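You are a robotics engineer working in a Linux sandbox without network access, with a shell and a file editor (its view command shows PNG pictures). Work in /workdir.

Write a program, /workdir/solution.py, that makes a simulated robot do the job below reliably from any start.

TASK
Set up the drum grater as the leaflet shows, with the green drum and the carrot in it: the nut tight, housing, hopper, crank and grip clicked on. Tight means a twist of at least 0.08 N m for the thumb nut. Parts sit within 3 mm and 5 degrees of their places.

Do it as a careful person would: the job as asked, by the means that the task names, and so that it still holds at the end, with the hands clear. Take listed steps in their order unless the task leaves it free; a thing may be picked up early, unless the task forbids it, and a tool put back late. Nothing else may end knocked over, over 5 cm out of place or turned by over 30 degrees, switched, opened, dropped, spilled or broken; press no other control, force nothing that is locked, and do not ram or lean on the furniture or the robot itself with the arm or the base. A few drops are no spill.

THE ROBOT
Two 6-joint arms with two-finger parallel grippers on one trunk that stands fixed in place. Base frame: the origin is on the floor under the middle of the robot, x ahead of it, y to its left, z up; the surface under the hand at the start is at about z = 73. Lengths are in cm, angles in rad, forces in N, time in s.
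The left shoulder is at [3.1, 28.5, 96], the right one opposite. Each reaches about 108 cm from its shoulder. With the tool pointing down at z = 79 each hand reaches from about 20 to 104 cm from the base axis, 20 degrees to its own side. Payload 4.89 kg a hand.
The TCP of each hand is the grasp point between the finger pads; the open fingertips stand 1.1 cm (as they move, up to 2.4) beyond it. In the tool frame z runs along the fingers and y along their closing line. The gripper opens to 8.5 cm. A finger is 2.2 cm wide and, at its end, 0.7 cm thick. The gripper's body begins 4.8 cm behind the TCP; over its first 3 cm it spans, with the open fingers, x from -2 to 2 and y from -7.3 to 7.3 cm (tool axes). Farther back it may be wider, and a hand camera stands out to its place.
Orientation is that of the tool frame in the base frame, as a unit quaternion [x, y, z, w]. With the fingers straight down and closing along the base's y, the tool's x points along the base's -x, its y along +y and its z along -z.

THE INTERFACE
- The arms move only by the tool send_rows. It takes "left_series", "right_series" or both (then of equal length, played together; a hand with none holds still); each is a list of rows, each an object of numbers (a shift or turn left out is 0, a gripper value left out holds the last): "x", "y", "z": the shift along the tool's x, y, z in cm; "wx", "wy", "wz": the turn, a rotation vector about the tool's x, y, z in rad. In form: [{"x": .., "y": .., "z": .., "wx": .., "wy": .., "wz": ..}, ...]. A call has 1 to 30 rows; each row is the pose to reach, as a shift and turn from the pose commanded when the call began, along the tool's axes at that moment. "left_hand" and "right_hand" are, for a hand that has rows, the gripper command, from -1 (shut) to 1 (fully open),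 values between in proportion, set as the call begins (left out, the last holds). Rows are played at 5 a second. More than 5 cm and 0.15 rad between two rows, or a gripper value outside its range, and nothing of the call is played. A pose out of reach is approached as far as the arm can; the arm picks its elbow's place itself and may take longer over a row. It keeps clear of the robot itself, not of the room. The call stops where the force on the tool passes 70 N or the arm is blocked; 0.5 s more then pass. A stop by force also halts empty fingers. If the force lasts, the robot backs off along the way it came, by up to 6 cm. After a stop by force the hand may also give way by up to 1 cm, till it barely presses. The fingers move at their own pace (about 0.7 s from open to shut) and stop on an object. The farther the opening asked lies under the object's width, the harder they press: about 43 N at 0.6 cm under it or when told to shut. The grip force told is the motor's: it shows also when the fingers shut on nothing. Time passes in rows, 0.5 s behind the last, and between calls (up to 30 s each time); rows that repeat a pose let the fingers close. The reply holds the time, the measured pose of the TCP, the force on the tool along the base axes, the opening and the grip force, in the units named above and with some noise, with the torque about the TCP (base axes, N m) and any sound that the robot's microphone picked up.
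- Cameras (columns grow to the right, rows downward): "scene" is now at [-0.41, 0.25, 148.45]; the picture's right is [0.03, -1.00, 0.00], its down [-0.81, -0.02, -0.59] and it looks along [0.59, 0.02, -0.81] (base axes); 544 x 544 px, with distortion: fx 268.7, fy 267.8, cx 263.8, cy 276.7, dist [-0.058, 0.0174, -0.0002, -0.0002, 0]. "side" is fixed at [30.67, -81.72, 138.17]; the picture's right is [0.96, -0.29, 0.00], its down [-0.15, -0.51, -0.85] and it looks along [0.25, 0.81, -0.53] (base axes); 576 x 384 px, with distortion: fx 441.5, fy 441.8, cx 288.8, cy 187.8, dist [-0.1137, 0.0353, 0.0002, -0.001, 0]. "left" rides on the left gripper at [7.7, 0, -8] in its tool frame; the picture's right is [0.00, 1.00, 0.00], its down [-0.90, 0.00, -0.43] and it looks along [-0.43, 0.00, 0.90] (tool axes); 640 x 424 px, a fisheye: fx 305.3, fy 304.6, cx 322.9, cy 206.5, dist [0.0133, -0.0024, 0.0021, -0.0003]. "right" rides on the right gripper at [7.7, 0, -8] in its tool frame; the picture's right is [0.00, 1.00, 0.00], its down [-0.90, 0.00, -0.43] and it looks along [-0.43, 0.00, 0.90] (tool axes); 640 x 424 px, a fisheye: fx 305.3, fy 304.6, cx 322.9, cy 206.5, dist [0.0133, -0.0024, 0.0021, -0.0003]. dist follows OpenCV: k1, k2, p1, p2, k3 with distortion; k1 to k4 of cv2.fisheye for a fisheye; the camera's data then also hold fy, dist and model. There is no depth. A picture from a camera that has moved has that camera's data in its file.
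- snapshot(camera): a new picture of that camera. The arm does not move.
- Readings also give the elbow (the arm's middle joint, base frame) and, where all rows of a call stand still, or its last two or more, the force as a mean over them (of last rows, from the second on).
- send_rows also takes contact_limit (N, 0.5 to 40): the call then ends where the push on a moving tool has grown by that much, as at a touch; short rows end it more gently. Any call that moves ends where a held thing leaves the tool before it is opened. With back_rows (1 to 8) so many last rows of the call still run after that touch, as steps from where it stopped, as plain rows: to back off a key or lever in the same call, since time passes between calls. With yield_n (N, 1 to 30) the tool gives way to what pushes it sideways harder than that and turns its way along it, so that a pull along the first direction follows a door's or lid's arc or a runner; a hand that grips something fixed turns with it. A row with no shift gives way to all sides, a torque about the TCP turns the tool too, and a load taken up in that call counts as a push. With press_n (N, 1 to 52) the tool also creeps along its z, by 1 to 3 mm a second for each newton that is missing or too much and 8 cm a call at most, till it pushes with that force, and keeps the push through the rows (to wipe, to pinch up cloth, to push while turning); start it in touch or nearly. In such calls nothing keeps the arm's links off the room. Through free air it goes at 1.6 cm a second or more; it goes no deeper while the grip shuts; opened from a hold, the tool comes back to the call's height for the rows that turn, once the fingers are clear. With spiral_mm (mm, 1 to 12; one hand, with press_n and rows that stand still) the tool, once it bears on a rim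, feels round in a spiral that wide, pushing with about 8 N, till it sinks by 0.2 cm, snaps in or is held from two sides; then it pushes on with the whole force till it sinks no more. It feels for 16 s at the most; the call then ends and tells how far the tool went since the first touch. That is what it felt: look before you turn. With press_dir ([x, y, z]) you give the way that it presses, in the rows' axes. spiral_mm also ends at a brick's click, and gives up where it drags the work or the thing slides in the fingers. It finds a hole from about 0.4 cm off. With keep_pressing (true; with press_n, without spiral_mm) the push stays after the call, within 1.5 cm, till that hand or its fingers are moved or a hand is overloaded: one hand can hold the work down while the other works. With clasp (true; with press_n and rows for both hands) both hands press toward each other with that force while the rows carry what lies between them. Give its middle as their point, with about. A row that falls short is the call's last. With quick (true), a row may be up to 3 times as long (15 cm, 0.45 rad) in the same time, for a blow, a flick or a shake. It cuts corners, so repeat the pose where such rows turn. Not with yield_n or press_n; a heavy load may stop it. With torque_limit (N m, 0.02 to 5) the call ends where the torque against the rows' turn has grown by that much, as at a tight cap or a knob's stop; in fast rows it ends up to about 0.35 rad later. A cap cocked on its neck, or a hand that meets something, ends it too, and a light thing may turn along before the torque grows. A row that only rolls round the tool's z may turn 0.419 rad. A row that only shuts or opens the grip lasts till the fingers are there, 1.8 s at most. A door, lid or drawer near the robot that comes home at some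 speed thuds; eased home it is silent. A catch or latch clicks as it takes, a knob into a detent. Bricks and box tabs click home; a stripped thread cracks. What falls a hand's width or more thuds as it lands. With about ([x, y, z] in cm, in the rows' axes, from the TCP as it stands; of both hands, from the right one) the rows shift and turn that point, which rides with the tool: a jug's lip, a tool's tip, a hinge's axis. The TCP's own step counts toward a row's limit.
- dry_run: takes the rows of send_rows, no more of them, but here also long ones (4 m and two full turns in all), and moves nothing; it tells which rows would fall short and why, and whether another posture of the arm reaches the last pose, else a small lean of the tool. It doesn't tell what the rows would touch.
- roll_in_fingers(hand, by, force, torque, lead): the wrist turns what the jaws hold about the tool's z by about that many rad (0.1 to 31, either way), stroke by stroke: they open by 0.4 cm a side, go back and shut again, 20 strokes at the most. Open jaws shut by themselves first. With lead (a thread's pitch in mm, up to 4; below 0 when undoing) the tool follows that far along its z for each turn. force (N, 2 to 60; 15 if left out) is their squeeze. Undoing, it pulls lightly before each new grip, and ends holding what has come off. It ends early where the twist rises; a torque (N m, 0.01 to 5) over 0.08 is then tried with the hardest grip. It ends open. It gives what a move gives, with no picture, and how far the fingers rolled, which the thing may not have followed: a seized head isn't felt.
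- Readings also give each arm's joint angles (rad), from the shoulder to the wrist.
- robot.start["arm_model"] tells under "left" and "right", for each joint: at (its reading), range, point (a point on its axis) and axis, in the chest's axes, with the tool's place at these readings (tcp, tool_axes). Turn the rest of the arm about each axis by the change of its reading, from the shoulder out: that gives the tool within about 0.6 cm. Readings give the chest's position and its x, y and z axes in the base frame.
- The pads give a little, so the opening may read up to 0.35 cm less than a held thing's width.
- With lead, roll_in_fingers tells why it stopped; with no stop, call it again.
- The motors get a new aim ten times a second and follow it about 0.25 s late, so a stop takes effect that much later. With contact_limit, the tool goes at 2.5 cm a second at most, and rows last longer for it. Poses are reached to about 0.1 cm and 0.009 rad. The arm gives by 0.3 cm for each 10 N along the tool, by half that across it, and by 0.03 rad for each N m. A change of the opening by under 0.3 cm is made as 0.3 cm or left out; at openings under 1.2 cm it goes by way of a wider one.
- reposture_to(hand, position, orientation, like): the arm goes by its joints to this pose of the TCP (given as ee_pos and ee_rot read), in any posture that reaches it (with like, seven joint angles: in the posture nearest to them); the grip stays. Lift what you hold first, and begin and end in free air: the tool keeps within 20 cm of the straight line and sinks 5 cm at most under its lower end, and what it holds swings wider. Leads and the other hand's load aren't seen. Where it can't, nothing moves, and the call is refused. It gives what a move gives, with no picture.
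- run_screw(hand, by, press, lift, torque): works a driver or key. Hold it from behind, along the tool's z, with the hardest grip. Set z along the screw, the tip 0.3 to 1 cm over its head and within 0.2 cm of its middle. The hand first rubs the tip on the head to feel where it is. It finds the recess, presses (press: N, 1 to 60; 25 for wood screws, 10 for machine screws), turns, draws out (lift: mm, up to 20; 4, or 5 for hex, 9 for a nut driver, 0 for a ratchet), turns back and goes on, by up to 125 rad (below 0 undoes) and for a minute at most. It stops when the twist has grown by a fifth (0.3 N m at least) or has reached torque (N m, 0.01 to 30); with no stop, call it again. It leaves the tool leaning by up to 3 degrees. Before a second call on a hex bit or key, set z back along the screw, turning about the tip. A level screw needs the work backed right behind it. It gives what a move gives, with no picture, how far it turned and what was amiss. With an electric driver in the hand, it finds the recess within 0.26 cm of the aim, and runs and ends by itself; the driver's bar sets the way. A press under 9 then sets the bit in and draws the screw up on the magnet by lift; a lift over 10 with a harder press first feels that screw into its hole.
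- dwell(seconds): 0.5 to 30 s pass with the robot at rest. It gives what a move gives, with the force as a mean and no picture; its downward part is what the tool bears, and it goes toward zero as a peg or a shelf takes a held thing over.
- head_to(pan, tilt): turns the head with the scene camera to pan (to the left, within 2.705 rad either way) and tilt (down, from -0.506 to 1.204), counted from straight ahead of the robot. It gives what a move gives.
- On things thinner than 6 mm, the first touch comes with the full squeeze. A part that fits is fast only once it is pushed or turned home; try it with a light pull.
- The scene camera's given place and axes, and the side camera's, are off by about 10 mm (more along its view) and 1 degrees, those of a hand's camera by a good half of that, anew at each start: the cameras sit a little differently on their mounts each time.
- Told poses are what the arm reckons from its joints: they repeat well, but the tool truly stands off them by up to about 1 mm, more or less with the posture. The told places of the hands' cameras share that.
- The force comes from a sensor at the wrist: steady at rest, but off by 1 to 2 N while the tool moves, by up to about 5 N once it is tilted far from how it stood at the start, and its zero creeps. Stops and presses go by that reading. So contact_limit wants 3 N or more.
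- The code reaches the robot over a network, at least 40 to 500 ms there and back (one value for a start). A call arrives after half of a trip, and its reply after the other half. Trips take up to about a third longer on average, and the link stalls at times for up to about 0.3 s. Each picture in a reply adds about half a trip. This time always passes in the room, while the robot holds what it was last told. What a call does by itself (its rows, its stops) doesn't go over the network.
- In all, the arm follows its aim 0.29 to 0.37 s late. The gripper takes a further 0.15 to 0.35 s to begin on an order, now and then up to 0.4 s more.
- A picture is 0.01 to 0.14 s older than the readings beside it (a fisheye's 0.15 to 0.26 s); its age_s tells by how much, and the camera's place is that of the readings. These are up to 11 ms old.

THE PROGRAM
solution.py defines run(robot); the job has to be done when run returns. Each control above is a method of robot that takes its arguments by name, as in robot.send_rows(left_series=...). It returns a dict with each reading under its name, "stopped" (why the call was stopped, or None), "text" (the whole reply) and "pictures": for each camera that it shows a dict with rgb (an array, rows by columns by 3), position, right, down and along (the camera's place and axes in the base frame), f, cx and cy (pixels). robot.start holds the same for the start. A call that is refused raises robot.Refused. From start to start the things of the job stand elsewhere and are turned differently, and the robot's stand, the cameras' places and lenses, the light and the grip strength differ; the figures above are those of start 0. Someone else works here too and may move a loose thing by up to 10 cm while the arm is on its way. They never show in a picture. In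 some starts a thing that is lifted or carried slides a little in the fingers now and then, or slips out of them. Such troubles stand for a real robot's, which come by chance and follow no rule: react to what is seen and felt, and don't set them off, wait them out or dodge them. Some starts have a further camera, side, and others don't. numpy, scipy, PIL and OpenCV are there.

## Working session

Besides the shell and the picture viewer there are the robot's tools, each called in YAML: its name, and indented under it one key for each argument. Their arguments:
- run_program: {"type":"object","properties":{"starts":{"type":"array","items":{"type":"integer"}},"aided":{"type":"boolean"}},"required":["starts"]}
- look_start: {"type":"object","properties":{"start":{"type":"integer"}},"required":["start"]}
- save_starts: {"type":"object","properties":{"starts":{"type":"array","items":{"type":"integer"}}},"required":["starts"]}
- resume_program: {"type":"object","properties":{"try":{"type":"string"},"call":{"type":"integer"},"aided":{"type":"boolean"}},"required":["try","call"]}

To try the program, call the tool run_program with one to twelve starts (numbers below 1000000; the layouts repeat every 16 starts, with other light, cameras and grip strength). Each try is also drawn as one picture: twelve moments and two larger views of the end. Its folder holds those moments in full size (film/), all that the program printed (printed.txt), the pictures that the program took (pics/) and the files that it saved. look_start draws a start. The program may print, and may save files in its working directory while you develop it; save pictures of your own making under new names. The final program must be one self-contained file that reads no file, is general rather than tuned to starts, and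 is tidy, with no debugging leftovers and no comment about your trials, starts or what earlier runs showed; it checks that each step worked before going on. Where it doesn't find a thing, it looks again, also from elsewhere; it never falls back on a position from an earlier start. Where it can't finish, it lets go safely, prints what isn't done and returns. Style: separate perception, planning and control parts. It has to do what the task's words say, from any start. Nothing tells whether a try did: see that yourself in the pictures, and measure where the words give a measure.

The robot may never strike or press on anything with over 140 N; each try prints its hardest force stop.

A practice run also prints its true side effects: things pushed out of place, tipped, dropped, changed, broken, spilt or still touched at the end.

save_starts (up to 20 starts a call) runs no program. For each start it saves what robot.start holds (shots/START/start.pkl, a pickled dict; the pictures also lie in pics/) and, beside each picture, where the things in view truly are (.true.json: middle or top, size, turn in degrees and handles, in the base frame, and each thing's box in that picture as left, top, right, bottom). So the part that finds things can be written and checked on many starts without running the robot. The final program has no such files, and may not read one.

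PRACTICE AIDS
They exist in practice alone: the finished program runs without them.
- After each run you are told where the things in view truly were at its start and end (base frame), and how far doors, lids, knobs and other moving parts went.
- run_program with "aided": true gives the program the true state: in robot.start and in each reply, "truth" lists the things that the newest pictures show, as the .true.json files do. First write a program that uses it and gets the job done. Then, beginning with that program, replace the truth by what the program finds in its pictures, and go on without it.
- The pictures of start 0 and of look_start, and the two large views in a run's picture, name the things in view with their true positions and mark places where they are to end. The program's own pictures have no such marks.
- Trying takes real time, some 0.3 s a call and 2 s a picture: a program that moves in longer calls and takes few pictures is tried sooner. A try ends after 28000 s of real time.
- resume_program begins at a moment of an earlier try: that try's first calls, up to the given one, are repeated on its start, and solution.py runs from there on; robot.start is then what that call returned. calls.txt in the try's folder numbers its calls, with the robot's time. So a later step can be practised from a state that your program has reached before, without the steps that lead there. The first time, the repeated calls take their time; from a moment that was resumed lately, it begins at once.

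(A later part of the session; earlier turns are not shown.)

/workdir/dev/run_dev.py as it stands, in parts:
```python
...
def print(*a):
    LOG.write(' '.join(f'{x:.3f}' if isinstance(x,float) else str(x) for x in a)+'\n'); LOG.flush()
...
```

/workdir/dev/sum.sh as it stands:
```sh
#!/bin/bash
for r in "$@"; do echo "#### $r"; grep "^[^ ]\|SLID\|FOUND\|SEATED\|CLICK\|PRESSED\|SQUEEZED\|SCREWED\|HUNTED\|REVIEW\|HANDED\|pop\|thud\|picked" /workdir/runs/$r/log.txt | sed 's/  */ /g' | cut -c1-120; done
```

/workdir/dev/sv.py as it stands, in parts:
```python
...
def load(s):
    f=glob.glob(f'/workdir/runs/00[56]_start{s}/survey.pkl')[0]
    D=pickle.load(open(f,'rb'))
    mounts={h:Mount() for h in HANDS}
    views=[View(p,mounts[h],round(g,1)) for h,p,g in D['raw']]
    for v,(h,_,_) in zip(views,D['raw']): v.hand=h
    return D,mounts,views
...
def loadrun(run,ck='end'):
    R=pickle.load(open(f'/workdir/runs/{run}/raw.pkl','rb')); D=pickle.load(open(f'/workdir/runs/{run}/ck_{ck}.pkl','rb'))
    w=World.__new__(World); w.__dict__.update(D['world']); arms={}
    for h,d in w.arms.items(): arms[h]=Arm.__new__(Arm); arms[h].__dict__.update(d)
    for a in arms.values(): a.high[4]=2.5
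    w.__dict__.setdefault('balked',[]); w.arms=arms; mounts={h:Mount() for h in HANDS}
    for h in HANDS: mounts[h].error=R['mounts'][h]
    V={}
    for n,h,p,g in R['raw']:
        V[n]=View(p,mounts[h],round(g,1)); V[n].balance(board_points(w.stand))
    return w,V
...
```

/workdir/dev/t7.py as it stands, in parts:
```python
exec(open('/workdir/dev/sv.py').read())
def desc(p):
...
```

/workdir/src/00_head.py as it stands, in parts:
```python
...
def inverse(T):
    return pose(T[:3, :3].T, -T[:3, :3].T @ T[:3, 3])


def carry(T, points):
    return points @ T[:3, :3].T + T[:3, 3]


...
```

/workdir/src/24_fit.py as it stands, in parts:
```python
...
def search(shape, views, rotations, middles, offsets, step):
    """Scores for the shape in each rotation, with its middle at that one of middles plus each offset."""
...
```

```bash
cd /workdir; cat > /tmp/c.py <<'E'
exec(open('/workdir/dev/sv.py').read())
import re
for run in sorted(glob.glob('/workdir/runs/02[0-6]_*')):
    r=run.split('/')[-1]
    L=open(run+'/log.txt').read().split('\n')
    idx=[i for i,l in enumerate(L) if l.startswith(' slid in carrot')]
    if not idx: continue
    i=idx[-1]
    pics=[int(re.search(r'#(\d+)',l).group(1)) for l in L[:i] if ' pic ' in l][-1]
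    R=pickle.load(open(run+'/raw.pkl','rb')); D=pickle.load(open(run+'/ck_pusher.pkl','rb'))
    H=D['world']['poses']['housing']; C=D['world']['poses']['carrot']
    n,h,p,g=[x for x in R['raw'] if x[0]==pics][0]
    right=np.array(p['right'])@H[:3,:3]; along=np.array(p['along']); down=np.array(p['down'])
    z=(0.9*along-0.43*down)@H[:3,:3]
    seat=[l for l in L[i:] if l.startswith(' seated carrot')][0]
    held=[l for l in L[:i] if l.startswith(' held carrot')][-1]
    print(r,h,'closing',right.round(2),'z',z.round(2),'off',carry(inverse(H),carry(C,Z*1.8)).round(2), held[held.index('q'):held.index('at')], [l for l in L[i:] if '_hand' in l][0].split('gap')[1][:6])
E
OPENBLAS_NUM_THREADS=1 python /tmp/c.py
```

```text
020_start23 right closing [-0.71 -0.7  -0.  ] z [ 0.    0.01 -1.  ] off [0.11 0.24 4.2 ] q 0.65 moved [ 0.04  0.01 -0.01] [ 0.1 -0.2 -0. ]   4.520
020_start32 left closing [-0.7   0.71  0.  ] z [ 0.  0. -1.] off [-0.04 -0.21  4.05] q 0.71 moved [ 0.01 -0.02 -0.01] [-0.1 -0.  -0. ]   4.520
021_start24 left closing [-0.7   0.71  0.01] z [-0.01  0.   -1.  ] off [0.04 0.23 4.2 ] q 0.74 moved [0.01 0.   0.01] [-0.1 -0.   0. ]   4.440
022_start29 right closing [-0.71 -0.7  -0.  ] z [ 0. -0. -1.] off [-0.01  0.28  4.12] q 0.75 moved [ 0.01 -0.03 -0.02] [-0.1  0.1  0. ]   4.480
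022_start85 left closing [0.71 0.7  0.01] z [ 0.01 -0.   -1.  ] off [-0.12  0.24  4.16] q 0.74 moved [0.01 0.01 0.  ] [0. 0. 0.]   4.450
023_start10 right closing [-0.71 -0.71 -0.  ] z [ 0.01 -0.   -1.  ] off [0.14 0.25 4.19] q 0.68 moved [ 0.01  0.01 -0.  ] [ 0.1 -0.   0. ]   4.430
024_start27 left closing [-0.71  0.71 -0.01] z [ 0. -0. -1.] off [-0.12 -0.18  4.28] q 0.72 moved [ 0.01 -0.    0.01] [-0.1  0.  -0. ]   4.440
024_start28 left closing [-0.7   0.71  0.  ] z [ 0.01  0.01 -1.  ] off [0.04 0.21 4.13] q 0.80 moved [-0.01 -0.03 -0.02] [-0.1 -0.  -0. ]   4.440
025_start30 right closing [ 0.7  -0.71 -0.  ] z [-0.18 -0.17 -0.97] off [0.21 0.24 4.18] q 0.78 moved [ 0.03  0.   -0.03] [-0.1 -0.1 -0. ]   3.370
025_start31 right closing [-0.71 -0.71 -0.  ] z [ 0.  0. -1.] off [-0.12 -0.26  4.29] q 0.65 moved [0.   0.02 0.01] [ 0.1 -0.1 -0. ]   4.430
025_start35 left closing [-0.7   0.71 -0.  ] z [ 0. -0. -1.] off [ 0.06 -0.21  4.09] q 0.70 moved [ 0.01 -0.01  0.  ] [-0.1 -0.  -0. ]   4.480
025_start70 right closing [-0.71 -0.7  -0.  ] z [ 0.  0. -1.] off [ 0.02 -0.24  4.18] q 0.72 moved [0.01 0.01 0.01] [-0.1 -0.2 -0. ]   4.450
026_start20 right closing [-0.71 -0.71 -0.  ] z [ 0. -0. -1.] off [ 0.04 -0.26  4.24] q 0.72 moved [ 0.01 -0.03 -0.02] [-0.2 -0.1 -0. ]   4.430
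026_start25 left closing [-0.71  0.71 -0.01] z [ 0.19  0.18 -0.96] off [-0.03 -0.24  4.15] q 0.82 moved [ 0.1  -0.08  0.14] [-0.6 -0.4 -0. ]   3.360
026_start33 left closing [-0.7   0.71  0.  ] z [-0.  0. -1.] off [-0.02 -0.26  4.29] q 0.74 moved [0.   0.   0.01] [-0.   0.1  0. ]   4.450
026_start34 left closing [-0.71  0.71  0.  ] z [-0. -0. -1.] off [ 0.13 -0.22  4.11] q 0.71 moved [0.01 0.02 0.02] [-0.   0.1 -0. ]   4.560
```

```bash
cd /workdir; cat src/10_solid.py src/20_view.py
```

```text
# ---------------------------------------------------------------- shapes

class Solid:
    """A turned or four-sided body, given by its outline around its own z axis.

    The outline lists (radius, z) or (half x, half y, z), anticlockwise: outward along the
    bottom, up the outside, and inward along the top. It has one colour, or one for each stretch."""

    def __init__(self, outline, colour, at=None, sides=32):
        rows = np.array(outline, float)
        if rows.shape[1] == 2:
            a = np.arange(sides) * 2 * np.pi / sides
            ring = np.column_stack([np.cos(a), np.sin(a)]) * (1 + (np.pi / sides) ** 2 / 3)
            rows = rows[:, [0, 0, 1]]
        else:
            ring = np.array([[1, -1], [1, 1], [-1, 1], [-1, -1]], float)
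        corners = np.zeros((len(rows), len(ring), 3))
        corners[..., :2] = rows[:, None, :2] * ring
        corners[..., 2] = rows[:, None, 2]
        self.corners = corners if at is None else carry(at, corners)
        self.closed = np.array_equal(rows[0], rows[-1])
        self.colour = colour
        ahead = np.roll(self.corners, -1, axis=1)
        self.quads = np.stack([self.corners[:-1], ahead[:-1], ahead[1:], self.corners[1:]], axis=2)
        normals = np.cross(self.quads[:, :, 2] - self.quads[:, :, 0], self.quads[:, :, 3] - self.quads[:, :, 1])
        self.normals = normals / np.linalg.norm(normals, axis=2, keepdims=True)

    def moved(self, T):
        solid = copy.copy(self)
        solid.corners, solid.quads, solid.normals = carry(T, self.corners), carry(T, self.quads), self.normals @ T[:3, :3].T
        return solid

    def edges(self):
        """Both ends of every edge and the normals of the two faces that meet in it."""
        quads, normals = self.quads, self.normals
        first = 0 if self.closed else 1
        below = np.roll(normals, 1, axis=0)
        around = np.stack([quads[:, :, 0], quads[:, :, 1], normals, below], axis=2)[first:]
        upward = np.stack([quads[:, :, 0], quads[:, :, 3], normals, np.roll(normals, 1, axis=1)], axis=2)
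        upward = upward[np.linalg.norm(upward[:, :, 2] - upward[:, :, 3], axis=2) > 1e-6]
        return np.concatenate([around.reshape(-1, 4, 3), upward])


def skin_points(quads, spacing):
    """Points all over some four-cornered faces, about a spacing apart."""
    points = []
    for a, b, c, d in quads:
        u, v = (np.linspace(0, 1, 2 + int(max(np.linalg.norm(p), np.linalg.norm(q)) / spacing))[:, None]
                for p, q in ((b - a, c - d), (d - a, c - b)))
        points.append(((a + u * (b - a)) * (1 - v[:, None]) + (d + u * (c - d)) * v[:, None]).reshape(-1, 3))
    points = np.concatenate(points)
    return points[np.unique(np.round(points / spacing), axis=0, return_index=True)[1]]


class Shape:
    """Solids joined into one part, with points along its edges and over its surface."""

    def __init__(self, solids, spacing=0.3, folds=1):
        self.solids, self.folds = solids, folds
        quads = np.concatenate([s.quads.reshape(-1, 4, 3) for s in solids])
        normals = np.concatenate([s.normals.reshape(-1, 3) for s in solids])
        colours = np.concatenate([np.resize(s.colour, len(s.normals)).repeat(s.normals.shape[1]) for s in solids])
        self.quads, self.quad_normals = quads, normals
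        self.corners = np.unique(quads.reshape(-1, 3).round(3), axis=0)
        self.centre = (self.corners.min(0) + self.corners.max(0)) / 2
        self.radius = float(np.linalg.norm(self.corners - self.centre, axis=1).max())
        self._sample_edges(np.concatenate([s.edges() for s in solids]), spacing)
        self._sample_faces(quads, normals, colours)
        self.skin = skin_points(quads, max(0.35, spacing))
        self._sketches = {}

    def _sample_edges(self, edges, spacing):
        lengths = np.linalg.norm(edges[:, 1] - edges[:, 0], axis=1)
        counts = np.maximum(1, np.round(lengths / spacing)).astype(int)
        index = np.repeat(np.arange(len(edges)), counts)
        share = (np.concatenate([np.arange(n) for n in counts]) + 0.5) / counts[index]
        edges = edges[index]
        self.edge_points = edges[:, 0] + share[:, None] * (edges[:, 1] - edges[:, 0])
        self.edge_ways = (edges[:, 1] - edges[:, 0]) / np.maximum(lengths[index, None], 1e-9)
        self.edge_faces = edges[:, 2:]
        self.edge_lengths = lengths[index] / counts[index] / spacing
        self.edge_sharp = np.sum(edges[:, 2] * edges[:, 3], axis=1) < np.cos(40 * DEG)

    def _sample_faces(self, quads, normals, colours, count=400):
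        area = np.linalg.norm(np.cross(quads[:, 2] - quads[:, 0], quads[:, 3] - quads[:, 1]), axis=1)
        random = np.random.default_rng(0)
        index = random.choice(len(quads), count, p=area / area.sum())
        u, v = random.uniform(0.1, 0.9, (2, count, 1))
        q = quads[index]
        self.face_points = (q[:, 0] * (1 - u) + q[:, 1] * u) * (1 - v) + (q[:, 3] * (1 - u) + q[:, 2] * u) * v
        self.face_normals, self.face_colours = normals[index], colours[index]

    def hides(self, eye, points, margin=0.12):
        """Which points lie behind this shape as seen from the eye, all in the shape's frame."""
        quads = (self.quads - eye).astype(np.float32)
        depth = np.sum(quads[:, 0] * self.quad_normals, axis=1)
        quads, normals, depth = quads[depth < 0], self.quad_normals[depth < 0], depth[depth < 0]
        rays = points - eye
        far = np.linalg.norm(rays, axis=1)
        rays = (rays / far[:, None]).astype(np.float32)
        walls = np.cross(quads, np.roll(quads, -1, axis=1))
        walls /= np.maximum(np.linalg.norm(walls, axis=2, keepdims=True), 1e-9)
        inside = (rays @ walls.transpose(1, 2, 0)).max(axis=0) < 1e-6
        ray, quad = np.nonzero(inside)
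        slope = np.sum(rays[ray] * normals[quad], axis=1)
        before = (slope * far[ray] - depth[quad] < -0.01) & (slope * (far[ray] - margin) < depth[quad])
        hidden = np.zeros(len(points), bool)
        hidden[ray[before]] = True
        return hidden

    def seen_edges(self, eye):
        """The edge points that show from the eye, and how much each of them counts."""
        facing = np.einsum('ijk,ik->ij', self.edge_faces, eye - self.edge_points) > 0
        outline = facing[:, 0] != facing[:, 1]
        index = np.nonzero(outline | (self.edge_sharp & facing[:, 0]))[0]
        index = index[~self.hides(eye, self.edge_points[index])]
        return index, np.where(outline[index], 1.0, 0.5) * self.edge_lengths[index]

    def seen_faces(self, eye):
        rays = eye - self.face_points
        facing = np.sum(self.face_normals * rays, axis=1) > 0.25 * np.linalg.norm(rays, axis=1)
        index = np.nonzero(facing)[0]
        return index[~self.hides(eye, self.face_points[index])]

    def sketch(self, direction):
        """A fixed number of edge points and of coloured face points that show from one of DIRECTIONS."""
        if direction not in self._sketches:
            eye = self.centre + DIRECTIONS[direction] * max(22, 3 * self.radius)
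            edges, weights = self.seen_edges(eye)
            edges = edges[np.searchsorted(np.cumsum(weights), (np.arange(56) + 0.5) / 56 * weights.sum())]
            faces = self.seen_faces(eye)
            coloured = faces[self.face_colours[faces] != ANY]
            self._sketches[direction] = edges, np.resize(coloured if len(coloured) else faces, 20)
        return self._sketches[direction]


def sphere(count):
    """Directions spread evenly over all sides."""
    z = 1 - (2 * np.arange(count) + 1) / count
    a = np.arange(count) * np.pi * (3 - np.sqrt(5))
    return np.column_stack([np.sqrt(1 - z * z) * np.cos(a), np.sqrt(1 - z * z) * np.sin(a), z])


DIRECTIONS = sphere(300)


# ---------------------------------------------------------------- perception

MOUNT = pose(axes([-0.4295, 0, 0.9031], Y), [7.695, 0, -7.93])   # a hand's camera in its tool frame


class Mount:
    """Where a camera truly sits, relative to the place that is told for it."""

    def __init__(self):
        self.error = np.eye(4)


class View:
    """One picture, with the geometry of its camera."""

    def __init__(self, picture, mount, gap=None):
        self.rgb = np.asarray(picture['rgb'], np.uint8)
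        self.told = pose(axes(picture['along'], np.asarray(picture['right'], float)), picture['position'])
        self.mount = mount
        self.focal = np.array([picture['f'], picture.get('fy', picture['f'])], float)
        self.middle = np.array([picture['cx'], picture['cy']], float)
        self.dist = np.concatenate([np.ravel(picture.get('dist', [])), np.zeros(5)])
        self.fisheye = picture.get('model') == 'fisheye'
        self.smooth = cv2.GaussianBlur(self.rgb.astype(np.float32), (0, 0), 0.7)
        self.usable = np.zeros(self.rgb.shape[:2], np.uint8)
        self.usable[3:-3, 3:-3] = 1
        self.white = np.ones(3, np.float32) * np.percentile(self.smooth.mean(axis=2), 75)
        self._edge_maps, self._colour_maps = {}, None
        if gap is not None:
            self._mask_gripper(gap)

    def _mask_gripper(self, gap):
        rows, columns = np.indices(self.usable.shape)
        covered = (np.hypot(columns - self.middle[0], rows - self.middle[1]) > 1.06 * self.focal[0]).astype(np.uint8)
        lattice = np.array(list(itertools.product((-1, 0, 1), repeat=3)), float)
        to_camera = inverse(MOUNT @ self.mount.error)
        for T, size in gripper_boxes(gap)[:9]:
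            outline = cv2.convexHull(np.round(self.pixels(carry(to_camera @ T, lattice * size))).astype(np.int32))
            cv2.fillConvexPoly(covered, outline, 1)
        self.usable[cv2.dilate(covered, np.ones((5, 5), np.uint8)) > 0] = 0

    @property
    def camera(self):
        return self.told @ self.mount.error

    @property
    def tool(self):
        return self.told @ inverse(MOUNT)

    def pixels(self, local):
        """Where points given in the camera's frame show; those behind it fall far outside."""
        k = self.dist
        depth = np.maximum(local[..., 2:], 1e-3)
        flat = local[..., :2] / depth
        r2 = np.minimum(np.sum(flat * flat, axis=-1, keepdims=True), 1e6 if self.fisheye else 3.0)
        if self.fisheye:
            r = np.sqrt(r2) + 1e-9
            a = np.arctan(r)
            a2 = a * a
            flat = flat * (a / r * (1 + a2 * (k[0] + a2 * (k[1] + a2 * (k[2] + a2 * k[3])))))
        else:
            flat = flat * (1 + r2 * (k[0] + r2 * (k[1] + r2 * k[4])))
        return flat * self.focal + self.middle

    def project(self, points):
        return self.pixels(carry(inverse(self.camera), points))

    def shows(self, pixels):
        height, width = self.usable.shape
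        columns = np.clip(np.round(pixels[..., 0]), 0, width - 1).astype(int)
        rows = np.clip(np.round(pixels[..., 1]), 0, height - 1).astype(int)
        return self.usable[rows, columns] > 0

    def steps(self, pixels, normals, reach):
        """How strongly the colour changes along each normal, in half-pixel steps."""
        offsets = np.arange(-reach - 0.5, reach + 0.75, 0.5)
        along = normals[:, ::-1] * [1, -1]
        lines = pixels[:, None] + offsets[None, :, None] * normals[:, None]
        profile = 0
        for side in (-1.2, 0, 1.2):
            where = (lines + side * along[:, None]).astype(np.float32)
            profile = profile + cv2.remap(self.smooth, where, None, cv2.INTER_LINEAR, borderMode=cv2.BORDER_REPLICATE)
        return offsets[1:-1], np.linalg.norm(profile[:, 2:] - profile[:, :-2], axis=2) / 3

    def balance(self, points):
        """Takes the colour of the grey board, seen at these points, for white."""
        pixels = self.project(points)
        pixels = np.round(pixels[self.shows(pixels)]).astype(int)
        colours = self.smooth[pixels[:, 1], pixels[:, 0]]
        colours = colours[(np.ptp(colours, axis=1) < 0.35 * colours.max(axis=1)) & (colours.max(axis=1) > 50)]
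        if len(colours) >= 12:
            self.white, self._colour_maps = np.median(colours, axis=0), None

    def colour_maps(self):
        """For each colour of the parts, how well each pixel has it (0 to 1)."""
        if self._colour_maps is None:
            hue, saturation, value = cv2.split(cv2.cvtColor((self.smooth / self.white).astype(np.float32), cv2.COLOR_RGB2HSV))
            hue = (hue + 60) % 360 - 60

            def band(x, *corners):
                return np.interp(x, corners, (0, 1, 1, 0)).astype(np.float32)

            lit = band(value, 0.08, 0.16, 9, 10)
            self._colour_maps = np.stack([
                band(hue, -25, -15, 9, 15) * band(saturation, 0.25, 0.42, 2, 3) * lit,
                band(hue, 75, 95, 165, 185) * band(saturation, 0.15, 0.3, 2, 3) * lit,
                band(hue, 33, 40, 60, 70) * band(saturation, 0.5, 0.65, 2, 3) * lit,
                band(hue, 8, 14, 36, 44) * band(saturation, 0.55, 0.7, 2, 3) * lit,
                band(value, -2, -1, 0.42, 0.62) * band(saturation * value, -2, -1, 0.09, 0.16),
                band(hue, 12, 20, 42, 52) * band(saturation, 0.2, 0.32, 0.7, 0.82) * lit,
                band(saturation, -2, -1, 0.22, 0.34) * band(value, 0.25, 0.42, 9, 10),
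                band(hue, 2, 9, 40, 48) * band(saturation, 0.25, 0.38, 2, 3) * lit,
                np.ones_like(hue)])
        return self._colour_maps

    def edge_maps(self, spread):
        """For eight directions, how clearly an edge of that direction runs within some pixels."""
        if spread not in self._edge_maps:
            image = cv2.GaussianBlur(self.smooth, (0, 0), 0.6)
            gx, gy = (cv2.Sobel(image, cv2.CV_32F, *order, scale=1 / 8) for order in ((1, 0), (0, 1)))
            xx, xy, yy = (cv2.GaussianBlur(np.sum(a * b, axis=2), (0, 0), 0.7) for a, b in ((gx, gx), (gx, gy), (gy, gy)))
            energy = xx + yy
            window = np.ones((2 * spread + 1,) * 2, np.uint8)
            maps = []
            for a in np.arange(8) * np.pi / 8:
                aligned = np.maximum(0, -((xx - yy) * np.cos(2 * a) + 2 * xy * np.sin(2 * a)) / (energy + 1e-6))
                found = cv2.dilate((aligned ** 2 * energy / (energy + 6.0 ** 2) * self.usable).astype(np.float32), window)
                found = cv2.blur(found, (spread | 1,) * 2)
                clutter = cv2.blur(found, (8 * spread + 9,) * 2)
                maps.append(np.where(self.usable > 0, np.clip(found - 0.6 * clutter, 0, 1), 0.2))
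            self._edge_maps[spread] = (np.stack(maps) * 255).astype(np.uint8)
        return self._edge_maps[spread]


class Trace:
    """The edges of a shape at a pose in one view, and the picture's edges near them."""

    def __init__(self, shape, T, view, reach, blockers=()):
        camera = view.camera
        self.index, self.weights = shape.seen_edges(carry(inverse(T), camera[:3, 3]))
        self.points = carry(T, shape.edge_points[self.index])
        keep = view.shows(view.project(self.points))
        for other, where in blockers:
            back = inverse(where)
            keep[keep] = ~other.hides(carry(back, camera[:3, 3]), carry(back, self.points[keep]))
        self.share = self.weights[keep].sum() / max(self.weights.sum(), 1e-9)
        self.index, self.weights, self.points = self.index[keep], self.weights[keep], self.points[keep]
        self.local = carry(inverse(camera), self.points)
        self.pixels = view.pixels(self.local)
        motion = np.stack([view.pixels(self.local + 1e-3 * d) - self.pixels for d in (X, Y, Z)], axis=2) / 1e-3
        ways = shape.edge_ways[self.index] @ (camera[:3, :3].T @ T[:3, :3]).T
        tangents = np.einsum('ijk,ik->ij', motion, ways)
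        size = np.linalg.norm(tangents, axis=1) + 1e-9
        self.normals = tangents[:, ::-1] * [1, -1] / size[:, None]
        self.weights = self.weights * np.minimum(1, size / np.linalg.norm(motion[:, 0], axis=1))
        self.slopes = np.einsum('ij,ijk->ik', self.normals, motion)
        self.gaps = self.strength = np.zeros((len(self.index), 1))
        if len(self.index):
            offsets, steps = view.steps(self.pixels, self.normals, reach)
            before, here, after = steps[:, :-2], steps[:, 1:-1], steps[:, 2:]
            peak = (here >= before) & (here > after)
            self.gaps = offsets[1:-1] + 0.25 * (after - before) / np.maximum(2 * here - before - after, 1e-6) * peak
            self.strength = peak * here ** 2 / (here ** 2 + 8.0 ** 2)

    def match(self, blur):
        """For each point the distance to its likeliest edge in pixels, and how well that fits."""
        fit = self.strength * np.exp(-0.5 * (self.gaps / blur) ** 2)
        best = fit.argmax(axis=1)
        rows = np.arange(len(fit))
        return self.gaps[rows, best], fit[rows, best]
```

```bash
cd /workdir; cat src/24_fit.py src/50_find.py
```

```text
def stiffness(shifts, turns, R=np.eye(3)):
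    """The weight of a pose that is known within these spreads along and about the axes of R."""
    W = np.zeros((6, 6))
    W[:3, :3] = R @ np.diag(np.ones(3) / np.square(shifts)) @ R.T
    W[3:, 3:] = R @ np.diag(np.ones(3) / np.square(turns)) @ R.T
    return W


LOOSE = stiffness(3.0, 1.0)
ROUGH = (10, 8, 6, 5, 4, 3, 3, 2, 2, 1.5, 1.5, 1, 1, 1)   # by how many pixels edges may be off, step by step
COARSE, FINE = (5, 4, 3, 2.5, 2, 1.5, 1.2, 1, 1), (2.5, 2, 1.5, 1.2, 1, 1)


def offset(T, goal, point):
    """The shift of a point of the part, and the turn, that take pose T to the goal."""
    return np.concatenate([carry(goal, point) - carry(T, point), rotation_vector(goal @ inverse(T))])


def refine(shape, T, views, blurs=COARSE, prior=LOOSE, blockers=(), expected=None, calibrate=False, pivot=None):
    """Moves a pose until the shape's edges lie on the edges in the views.

    The prior draws it to the expected pose. With calibrate, the cameras' mounts are fitted too."""
    expected = T if expected is None else expected
    pivot = shape.centre if pivot is None else pivot
    mounts = list({id(v.mount): v.mount for v in views}.values()) if calibrate else []
    size = 6 + 6 * len(mounts)
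    for blur in blurs:
        centre = carry(T, pivot)
        H, g = np.zeros((size, size)), np.zeros(size)
        H[:6, :6], g[:6] = prior + stiffness(1.0, 0.3), prior @ offset(T, expected, pivot)
        for i, mount in enumerate(mounts):
            at = slice(6 + 6 * i, 12 + 6 * i)
            H[at, at] = stiffness((0.35, 0.35, 1.0), 0.008)
            g[at] = H[at, at] @ offset(mount.error, np.eye(4), np.zeros(3))
        for view in views:
            trace = Trace(shape, T, view, int(2.5 * blur + 1), blockers)
            gaps, fit = trace.match(blur)
            slopes = trace.slopes @ view.camera[:3, :3].T
            J = np.zeros((len(gaps), size))
            J[:, :6] = np.hstack([slopes, np.cross(trace.points - centre, slopes)])
            if calibrate:
                first = 6 + 6 * mounts.index(view.mount)
                J[:, first:first + 6] = -np.hstack([trace.slopes, np.cross(trace.local, trace.slopes)])
            weights = trace.weights * fit / (2.5 * blur) ** 2
            H += J.T @ (J * weights[:, None])
            g += J.T @ (weights * gaps)
        step = np.linalg.solve(H, g)
        T = shift(step[:3]) @ turn(step[3:6], centre) @ T
        for i, mount in enumerate(mounts):
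            mount.error = mount.error @ shift(step[6 + 6 * i:9 + 6 * i]) @ turn(step[9 + 6 * i:12 + 6 * i])
    return T


def quality(shape, T, views, blockers=()):
    """How well the views bear a pose out, from 0 to about 0.8; a true one gets 0.45 or more."""
    total, count = 0.0, 0.0
    for view in views:
        trace = Trace(shape, T, view, 3, blockers)
        if trace.share < 0.12:
            continue
        edges = np.average(trace.match(1.0)[1], weights=trace.weights + 1e-9)
        eye = view.camera[:3, 3]
        faces = shape.seen_faces(carry(inverse(T), eye))
        points = carry(T, shape.face_points[faces])
        keep = view.shows(view.project(points))
        for blocker, where in blockers:
            keep[keep] = ~blocker.hides(carry(inverse(where), eye), carry(inverse(where), points[keep]))
        columns, rows = np.round(view.project(points[keep])).astype(int).T
        colours = shape.face_colours[faces[keep]]
        agree = view.colour_maps()[colours, rows, columns][colours != ANY]
        colour = (agree.sum() + 2) / (len(agree) + 2)
        total += trace.share * edges * min(1.0, colour / 0.8)
        count += trace.share
    return total / max(count, min(0.3 * len(views), 0.8), 1e-9)


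def best_views(views, point, count):
    """The nearest views that show a point."""
    seen = [v for v in views if v.shows(v.project(point + 1.5 * np.array([X, -X, Y, -Y, 0 * X]))).sum() >= 3]
    return sorted(seen, key=lambda v: np.linalg.norm(v.camera[:3, 3] - point))[:count]


def search(shape, views, rotations, middles, offsets, step):
    """Scores for the shape in each rotation, with its middle at that one of middles plus each offset."""
    scores = np.zeros((len(rotations), len(offsets)), np.float32)
    middle = middles.mean(axis=0)
    for view in views:
        eye = view.camera[:3, 3]
        towards = np.einsum('kji,kj->ki', rotations, eye - middles)
        sketches = [shape.sketch(d) for d in (towards @ DIRECTIONS.T).argmax(axis=1)]
        edges, faces = (np.array(column) for column in zip(*sketches))

        def seen_at(points):
            return view.project((points - shape.centre) @ rotations.transpose(0, 2, 1) + middles[:, None])

        height, width = view.usable.shape
        moves = np.round(view.project(middle + offsets) - view.project(middle)).astype(np.int32)

        def gather(maps, layers, pixels):
            pixels = np.round(np.clip(pixels, 0, [width - 1, height - 1])).astype(np.int32)
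            starts = (layers.astype(np.int32) * height + pixels[..., 1]) * width + pixels[..., 0]
            total = np.zeros(scores.shape, np.float32)
            for column in starts.T:
                total += maps.take(column[:, None] + (moves[:, 1] * width + moves[:, 0]), mode='clip')
            return total / starts.shape[1]

        pixels = seen_at(shape.edge_points[edges])
        ways = seen_at(shape.edge_points[edges] + 0.01 * shape.edge_ways[edges]) - pixels
        bins = np.round(np.arctan2(ways[..., 1], ways[..., 0]) / (np.pi / 8)).astype(int) % 8
        spread = 0.5 * step * view.focal[0] / np.linalg.norm(eye - middle)
        maps = view.edge_maps(min((1, 2, 4, 7), key=lambda s: abs(s - spread)))
        colour = gather(view.colour_maps(), shape.face_colours[faces], seen_at(shape.face_points[faces]))
        scores += gather(maps, bins, pixels) / 255 * np.minimum(1, 0.1 + colour)
    return scores / len(views)


def grid_step(shape):
    return float(np.clip(0.13 * shape.radius, 0.35, 1.5))


def attitudes(name, anyhow=False):
    """The rotations in which a part may lie: at rest with any heading, or propped up anyhow."""
    shape = SHAPES[name]
    fine = min(1.3 * grid_step(shape) / shape.radius, 20 * DEG)
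    ups = RESTS[name]
    if anyhow:
        ups = sphere(int(4 * np.pi / (1.3 * fine) ** 2))
        if shape.folds == ROUND:
            ups = [np.array([np.sin(a), 0, np.cos(a)]) for a in np.linspace(0, np.pi, int(np.pi / fine) + 1)]
        elif shape.folds > 1:
            ups = ups[np.abs(np.arctan2(ups[:, 1], ups[:, 0])) <= np.pi / shape.folds]
    rotations = []
    for up in ups:
        sweep = 2 * np.pi / (shape.folds if abs(up[2]) > 0.999 else 1)
        level = turn(swing(up, Z) if up[2] > -0.999 else X * np.pi)[:3, :3]
        rotations += [turn(Z * a)[:3, :3] @ level for a in np.arange(0, sweep, fine * (1.3 if anyhow else 1))]
    return np.array(rotations)


def alike(name, A, B, distance, angle):
    """Whether two poses put a part in the same place, apart from turns that leave it looking the same."""
    shape = SHAPES[name]
    if np.linalg.norm(carry(A, shape.centre) - carry(B, shape.centre)) > distance:
        return False
    return apart(A, nearest_twin(name, B, A))[1] < angle


def roll_to(T, like):
    """The turn about its own z axis that brings a pose nearest to another."""
    R = T[:3, :3].T @ like[:3, :3]
    return float(np.arctan2(R[1, 0] - R[0, 1], R[0, 0] + R[1, 1]))


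def nearest_twin(name, T, like):
    """Of the poses that look like T, the one that is turned least from another pose."""
    folds, angle = SHAPES[name].folds, roll_to(T, like)
    return T @ turn(Z * (angle if folds == ROUND else np.round(angle * folds / (2 * np.pi)) * 2 * np.pi / folds))


def candidates(name, views, spots, tile, levels, anyhow=False, count=6):
    """The likeliest poses of a part on square tiles around the spots; levels gives the ground at a spot."""
    shape, rotations = SHAPES[name], attitudes(name, anyhow)
    step = grid_step(shape)
    line = np.arange(-tile / 2, tile / 2, step) + step / 2
    offsets = np.array([(x, y, 0) for x in line for y in line])
    rise = -((shape.corners - shape.centre) @ rotations[:, 2].T).min(axis=0)
    colour = shape.face_colours.min()
    found = []
    for spot in spots:
        heights = levels(spot)
        near = best_views(views, np.array([*spot, heights[0] + np.median(rise)]), 3)
        if not near or not worth_searching(near[0], colour, np.array([*spot, heights[0] + 1]), tile + shape.radius):
            continue
        for height in heights + ([heights[0] + RESTING_ON[name]] if name in RESTING_ON else []):
            middles = np.column_stack([np.tile(spot, (len(rise), 1)), height + rise])
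            scores = search(shape, near, rotations, middles, offsets, step)
            for k in np.argsort(-scores.max(axis=1))[:4]:
                middle = middles[k] + offsets[scores[k].argmax()]
                found.append((scores[k].max(), height, pose(rotations[k], middle - rotations[k] @ shape.centre)))
    kept = []
    for _, height, T in sorted(found, key=lambda f: -f[0])[:30 * count]:
        if len(kept) < count and not any(h == height and alike(name, T, K, 1.0 + step, 28 * DEG) for h, K in kept):
            kept.append((height, T))
    return [T for _, T in kept]


def worth_searching(view, colour, point, size):
    """Whether anything of this colour shows around a point."""
    column, row = view.project(point)
    reach = 0.7 * size * view.focal[0] / np.linalg.norm(view.camera[:3, 3] - point)
    patch = view.colour_maps()[colour, max(0, int(row - reach)):max(0, int(row + reach)) + 1,
                               max(0, int(column - reach)):max(0, int(column + reach)) + 1]
    return patch.sum() > 12


def settle(name, guesses, views, blockers=(), prior=LOOSE):
    """Refines each guess; gives (quality, pose), the best first."""
    shape, results = SHAPES[name], []
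    for T in guesses:
        near = best_views(views, carry(T, shape.centre), 4)
        around = in_the_way(blockers, near, carry(T, shape.centre), shape.radius)
        T = refine(shape, T, near, COARSE, prior, around)
        results.append((quality(shape, T, near, around), T))
    return sorted(results, key=lambda r: -r[0])


def in_the_way(blockers, views, point, radius):
    """The blockers that come near a line of sight to a point."""
    def near(shape, T, eye):
        centre = carry(T, shape.centre)
        share = np.clip((centre - eye) @ (point - eye) / np.sum((point - eye) ** 2), 0, 1)
        return np.linalg.norm(eye + share * (point - eye) - centre) < shape.radius + radius

    return [(shape, T) for shape, T in blockers if any(near(shape, T, v.camera[:3, 3]) for v in views)]


def board_points(board):
    grid = np.array(list(itertools.product(np.linspace(-0.95, 0.95, 30), np.linspace(-0.9, 0.9, 14), (0,))))
    return carry(board, grid * [*BOARD_HALF, 0] + [*BOARD_MIDDLE, 0])


LOOSE_PARTS = ('housing', 'bowl', 'drum', 'spare drum', 'hopper', 'pusher', 'carrot', 'crank', 'nut', 'grip', 'bush')
CLEAR, SURE, LIKELY = 0.66, 0.55, 0.4   # qualities of a fit
UPRIGHT = stiffness(3.0, (0.002, 0.002, 1.0))


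def ends_swapped(name, T):
    """The poses that a part may as well be said to have: either end of the carrot can be its top."""
    if name != 'carrot':
        return [T]
    return [P for P in (T, T @ turn(X * np.pi, SHAPES[name].centre)) if P[2, 2] > -0.5]


def supported(world, name, points):
    """Whether a part with these points on its skin rests on the table, the board, the stand's plate or its rack."""
    def lowest(margin):
        ground = world.level - BOARD_THICK * (world.off_board(points) > margin) + PLATE_TOP * (world.off_plate(points) < margin)
        return np.percentile(points[:, 2] - ground, 1)

    return lowest(-0.6) > -0.5 and lowest(0.4) < 0.6 + RESTING_ON.get(name, 0)


def plausible(world, name, T, fit):
    """Whether a loose part could lie so: in its seat, or not inside another thing and, unless clearly seen, on the ground."""
    if name in SEATS and SEATS[name].begun(world, T):
        return True
    shape = SHAPES[name]
    points = carry(T, shape.skin)
    if fit < CLEAR and not supported(world, name, points):
        return False
    centre = carry(T, shape.centre)
    if 'leaflet' in world.poses:
        x, y, z = carry(inverse(world.poses['leaflet']), centre)
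        if abs(x) < 21 and y > 0.58 * z - 1.2:
            return False
    for other_shape, where in world.things([name, 'pot', 'leaflet'] + world.racks()):
        local = carry(inverse(where), np.vstack([centre, (points[::7] + centre) / 2]))
        if np.linalg.norm(local[0] - other_shape.centre) < other_shape.radius + shape.radius:
            if np.mean(cKDTree(other_shape.skin).query(local)[0] < 0.45) > 0.25:
                return False
    return True


def work_spots(world, near=None, reach=0.0):
    """The middles of the tiles that cover the board and the table round it, or of those within reach of some points."""
    grid = itertools.product(np.arange(-51, 47, 6.0), np.arange(-24, 29, 6.0), (0,))
    spots = carry(world.board, np.array(list(grid), float))[:, :2]
    if near is None:
        return spots
    return spots[np.linalg.norm(spots[:, None] - np.array(near)[:, :2], axis=2).min(axis=1) < reach]


def locate(world, name, views, spots, tile=6.0, guesses=(), refuted=()):
    """The best (quality, pose) of a loose part around some spots, other than at poses that have proved false."""
    shape = SHAPES[name]
    blockers = world.blockers(name)

    def levels(spot):
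        return world.levels(spot, tile / 2 + 0.7 * shape.radius)

    def ranked(poses):
        results = [(fit, ends_swapped(name, T)[0]) for fit, T in settle(name, poses, views, blockers)]
        return [(fit, T) for fit, T in results
                if plausible(world, name, T, fit) and not any(alike(name, T, false, 2.0, 4.0) for false in refuted)]

    rough = candidates(name, views, spots, tile, levels, count=10)
    found = ranked([*guesses, *rough])
    if not found or found[0][0] < SURE + 0.07:
        places = [carry(T, shape.centre)[:2] for T in [T for _, T in found[:2]] + rough[:4]]
        places = [p for i, p in enumerate(places) if all(np.linalg.norm(p - q) > 2 for q in places[:i])]
        found += ranked(candidates(name, views, places, 5.0, levels, anyhow=True, count=10))
    return max(found, key=lambda r: r[0], default=(0.0, None))


def locate_stand(views, level):
    """The best (quality, pose) of the stand, in views from cameras whose mounts are not yet known."""
    shape, results = SHAPES['stand'], []
    spots = list(itertools.product(range(36, 100, 12), range(-48, 49, 12)))
    for T in candidates('stand', views, spots, 12, lambda spot: [level], count=8):
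        T = refine(shape, T, views, ROUGH, UPRIGHT, calibrate=True)
        results.append((quality(shape, T, views), T))
        for view in views:
            view.mount.error = np.eye(4)
    return max(results, key=lambda r: r[0], default=(0.0, None))


def relocate_stand(world, shape, views, blockers):
    """The best (quality, pose) of the stand after it has been shifted by up to a hand's width."""
    guesses = candidates('stand', views, work_spots(world, [carry(world.stand, SHAPES['stand'].centre)], 14), 6.0,
                         lambda spot: [world.level])
    guesses += [world.stand @ shift(x, y, 0) for x, y in ((0, 0), (-2, 0), (2, 0), (0, -2), (0, 2))]
    fits = [refine(shape, T, views, ROUGH, stiffness((3, 3, 0.08), (0.002, 0.002, 1.0)), blockers)
            for T in guesses if apart(T, world.stand)[1] < 45 * DEG]
    return max(((quality(shape, T, views, blockers), T) for T in fits), key=lambda r: r[0])


def locate_leaflet(world, views):
    shape = SHAPES['leaflet']
    guesses = [world.board @ shift(x, y, -BOARD_THICK) @ turn(Z * a * DEG)
               for x in (-29, -24, -19) for y in (17, 20, 23, 26) for a in (-4, 4)]
    views = [v for v in views if v.shows(v.project(guesses[10][:3, 3] + np.outer(np.arange(-20, 21, 5), world.board[:3, 0]))).sum() > 4]
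    fits = [refine(shape, T, views[:5], (12, 9, 6, 4, 3, 2, 1.5, 1), stiffness((9, 9, 0.1), (0.005, 0.005, 1))) for T in guesses]
    return max(((quality(shape, T, views), T) for T in fits), key=lambda r: r[0])


def measure_lying(world, name, T, views):
    """The exact pose of a loose part. One that is seen to stand about upright is taken to stand level."""
    shape = SHAPES[name]
    blockers = in_the_way(world.blockers(name), views, carry(T, shape.centre), shape.radius)
    T = refine(shape, T, views, FINE, LOOSE, blockers)
    up = T[:3, 2] * np.sign(T[2, 2])
    if angle_between(up, Z) < 4 * DEG:
        T = refine(shape, turn(swing(up, Z), carry(T, shape.centre)) @ T, views, FINE[2:], UPRIGHT, blockers)
    return T


def slid_poses(name, lies, gap):
    """The poses in the tool frame to which a part can slide and turn between the pads while they stay this far apart."""
    skin = carry(lies, SHAPES[name].skin)
    skin = skin[np.abs(skin[:, 1]) < gap / 2 + 1.4]
    skin = skin[::1 + len(skin) // 700]
    steps, tip = np.arange(-3, 3.1, 0.3), fingertip(gap)
    shifts = np.array(list(itertools.product(steps, (0,), steps)))
    poses = []
    for angle in np.arange(-48, 49, 6) * DEG:
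        turned = turn(Y * angle, Z * 1.5)
        x, y, z = (carry(turned, skin) + shifts[:, None]).transpose(2, 0, 1)
        pinched = (np.abs(x) < 1.1) & (z < tip) & (z > tip - 3.8)
        width = y.max(axis=1, where=pinched, initial=-9) - y.min(axis=1, where=pinched, initial=9)
        in_palm = ((np.abs(x) < 1.5) & (np.abs(y) < 2.3) & (z < -4.9)).any(axis=1)
        poses += [shift(s) @ turned @ lies for s in shifts[(np.abs(width - gap) < 0.45) & ~in_palm]]
    return np.reshape(poses, (-1, 4, 4))


def slid_candidates(name, tool, lies, gap, views, count=8):
    """The likeliest poses of a part that has slid in the fingers."""
    shape, kept = SHAPES[name], []
    poses = tool @ slid_poses(name, lies, gap)
    if len(poses):
        scores = search(shape, views, poses[:, :3, :3], poses[:, :3, :3] @ shape.centre + poses[:, :3, 3], np.zeros((1, 3)), 0.3)
        for T in poses[np.argsort(-scores[:, 0])[:40 * count]]:
            if len(kept) < count and not any(alike(name, T, K, 0.55, 13 * DEG) for K in kept):
                kept.append(T)
    return kept


def rack_under(world, name):
    """The pose of the rack that a drum or the crank lies on."""
    T = world.poses[name]
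    return pose(axes(Z, T[:3, 0] if name == 'crank' else np.cross(T[:3, 2], Z)), [*T[:2, 3], world.level])
```

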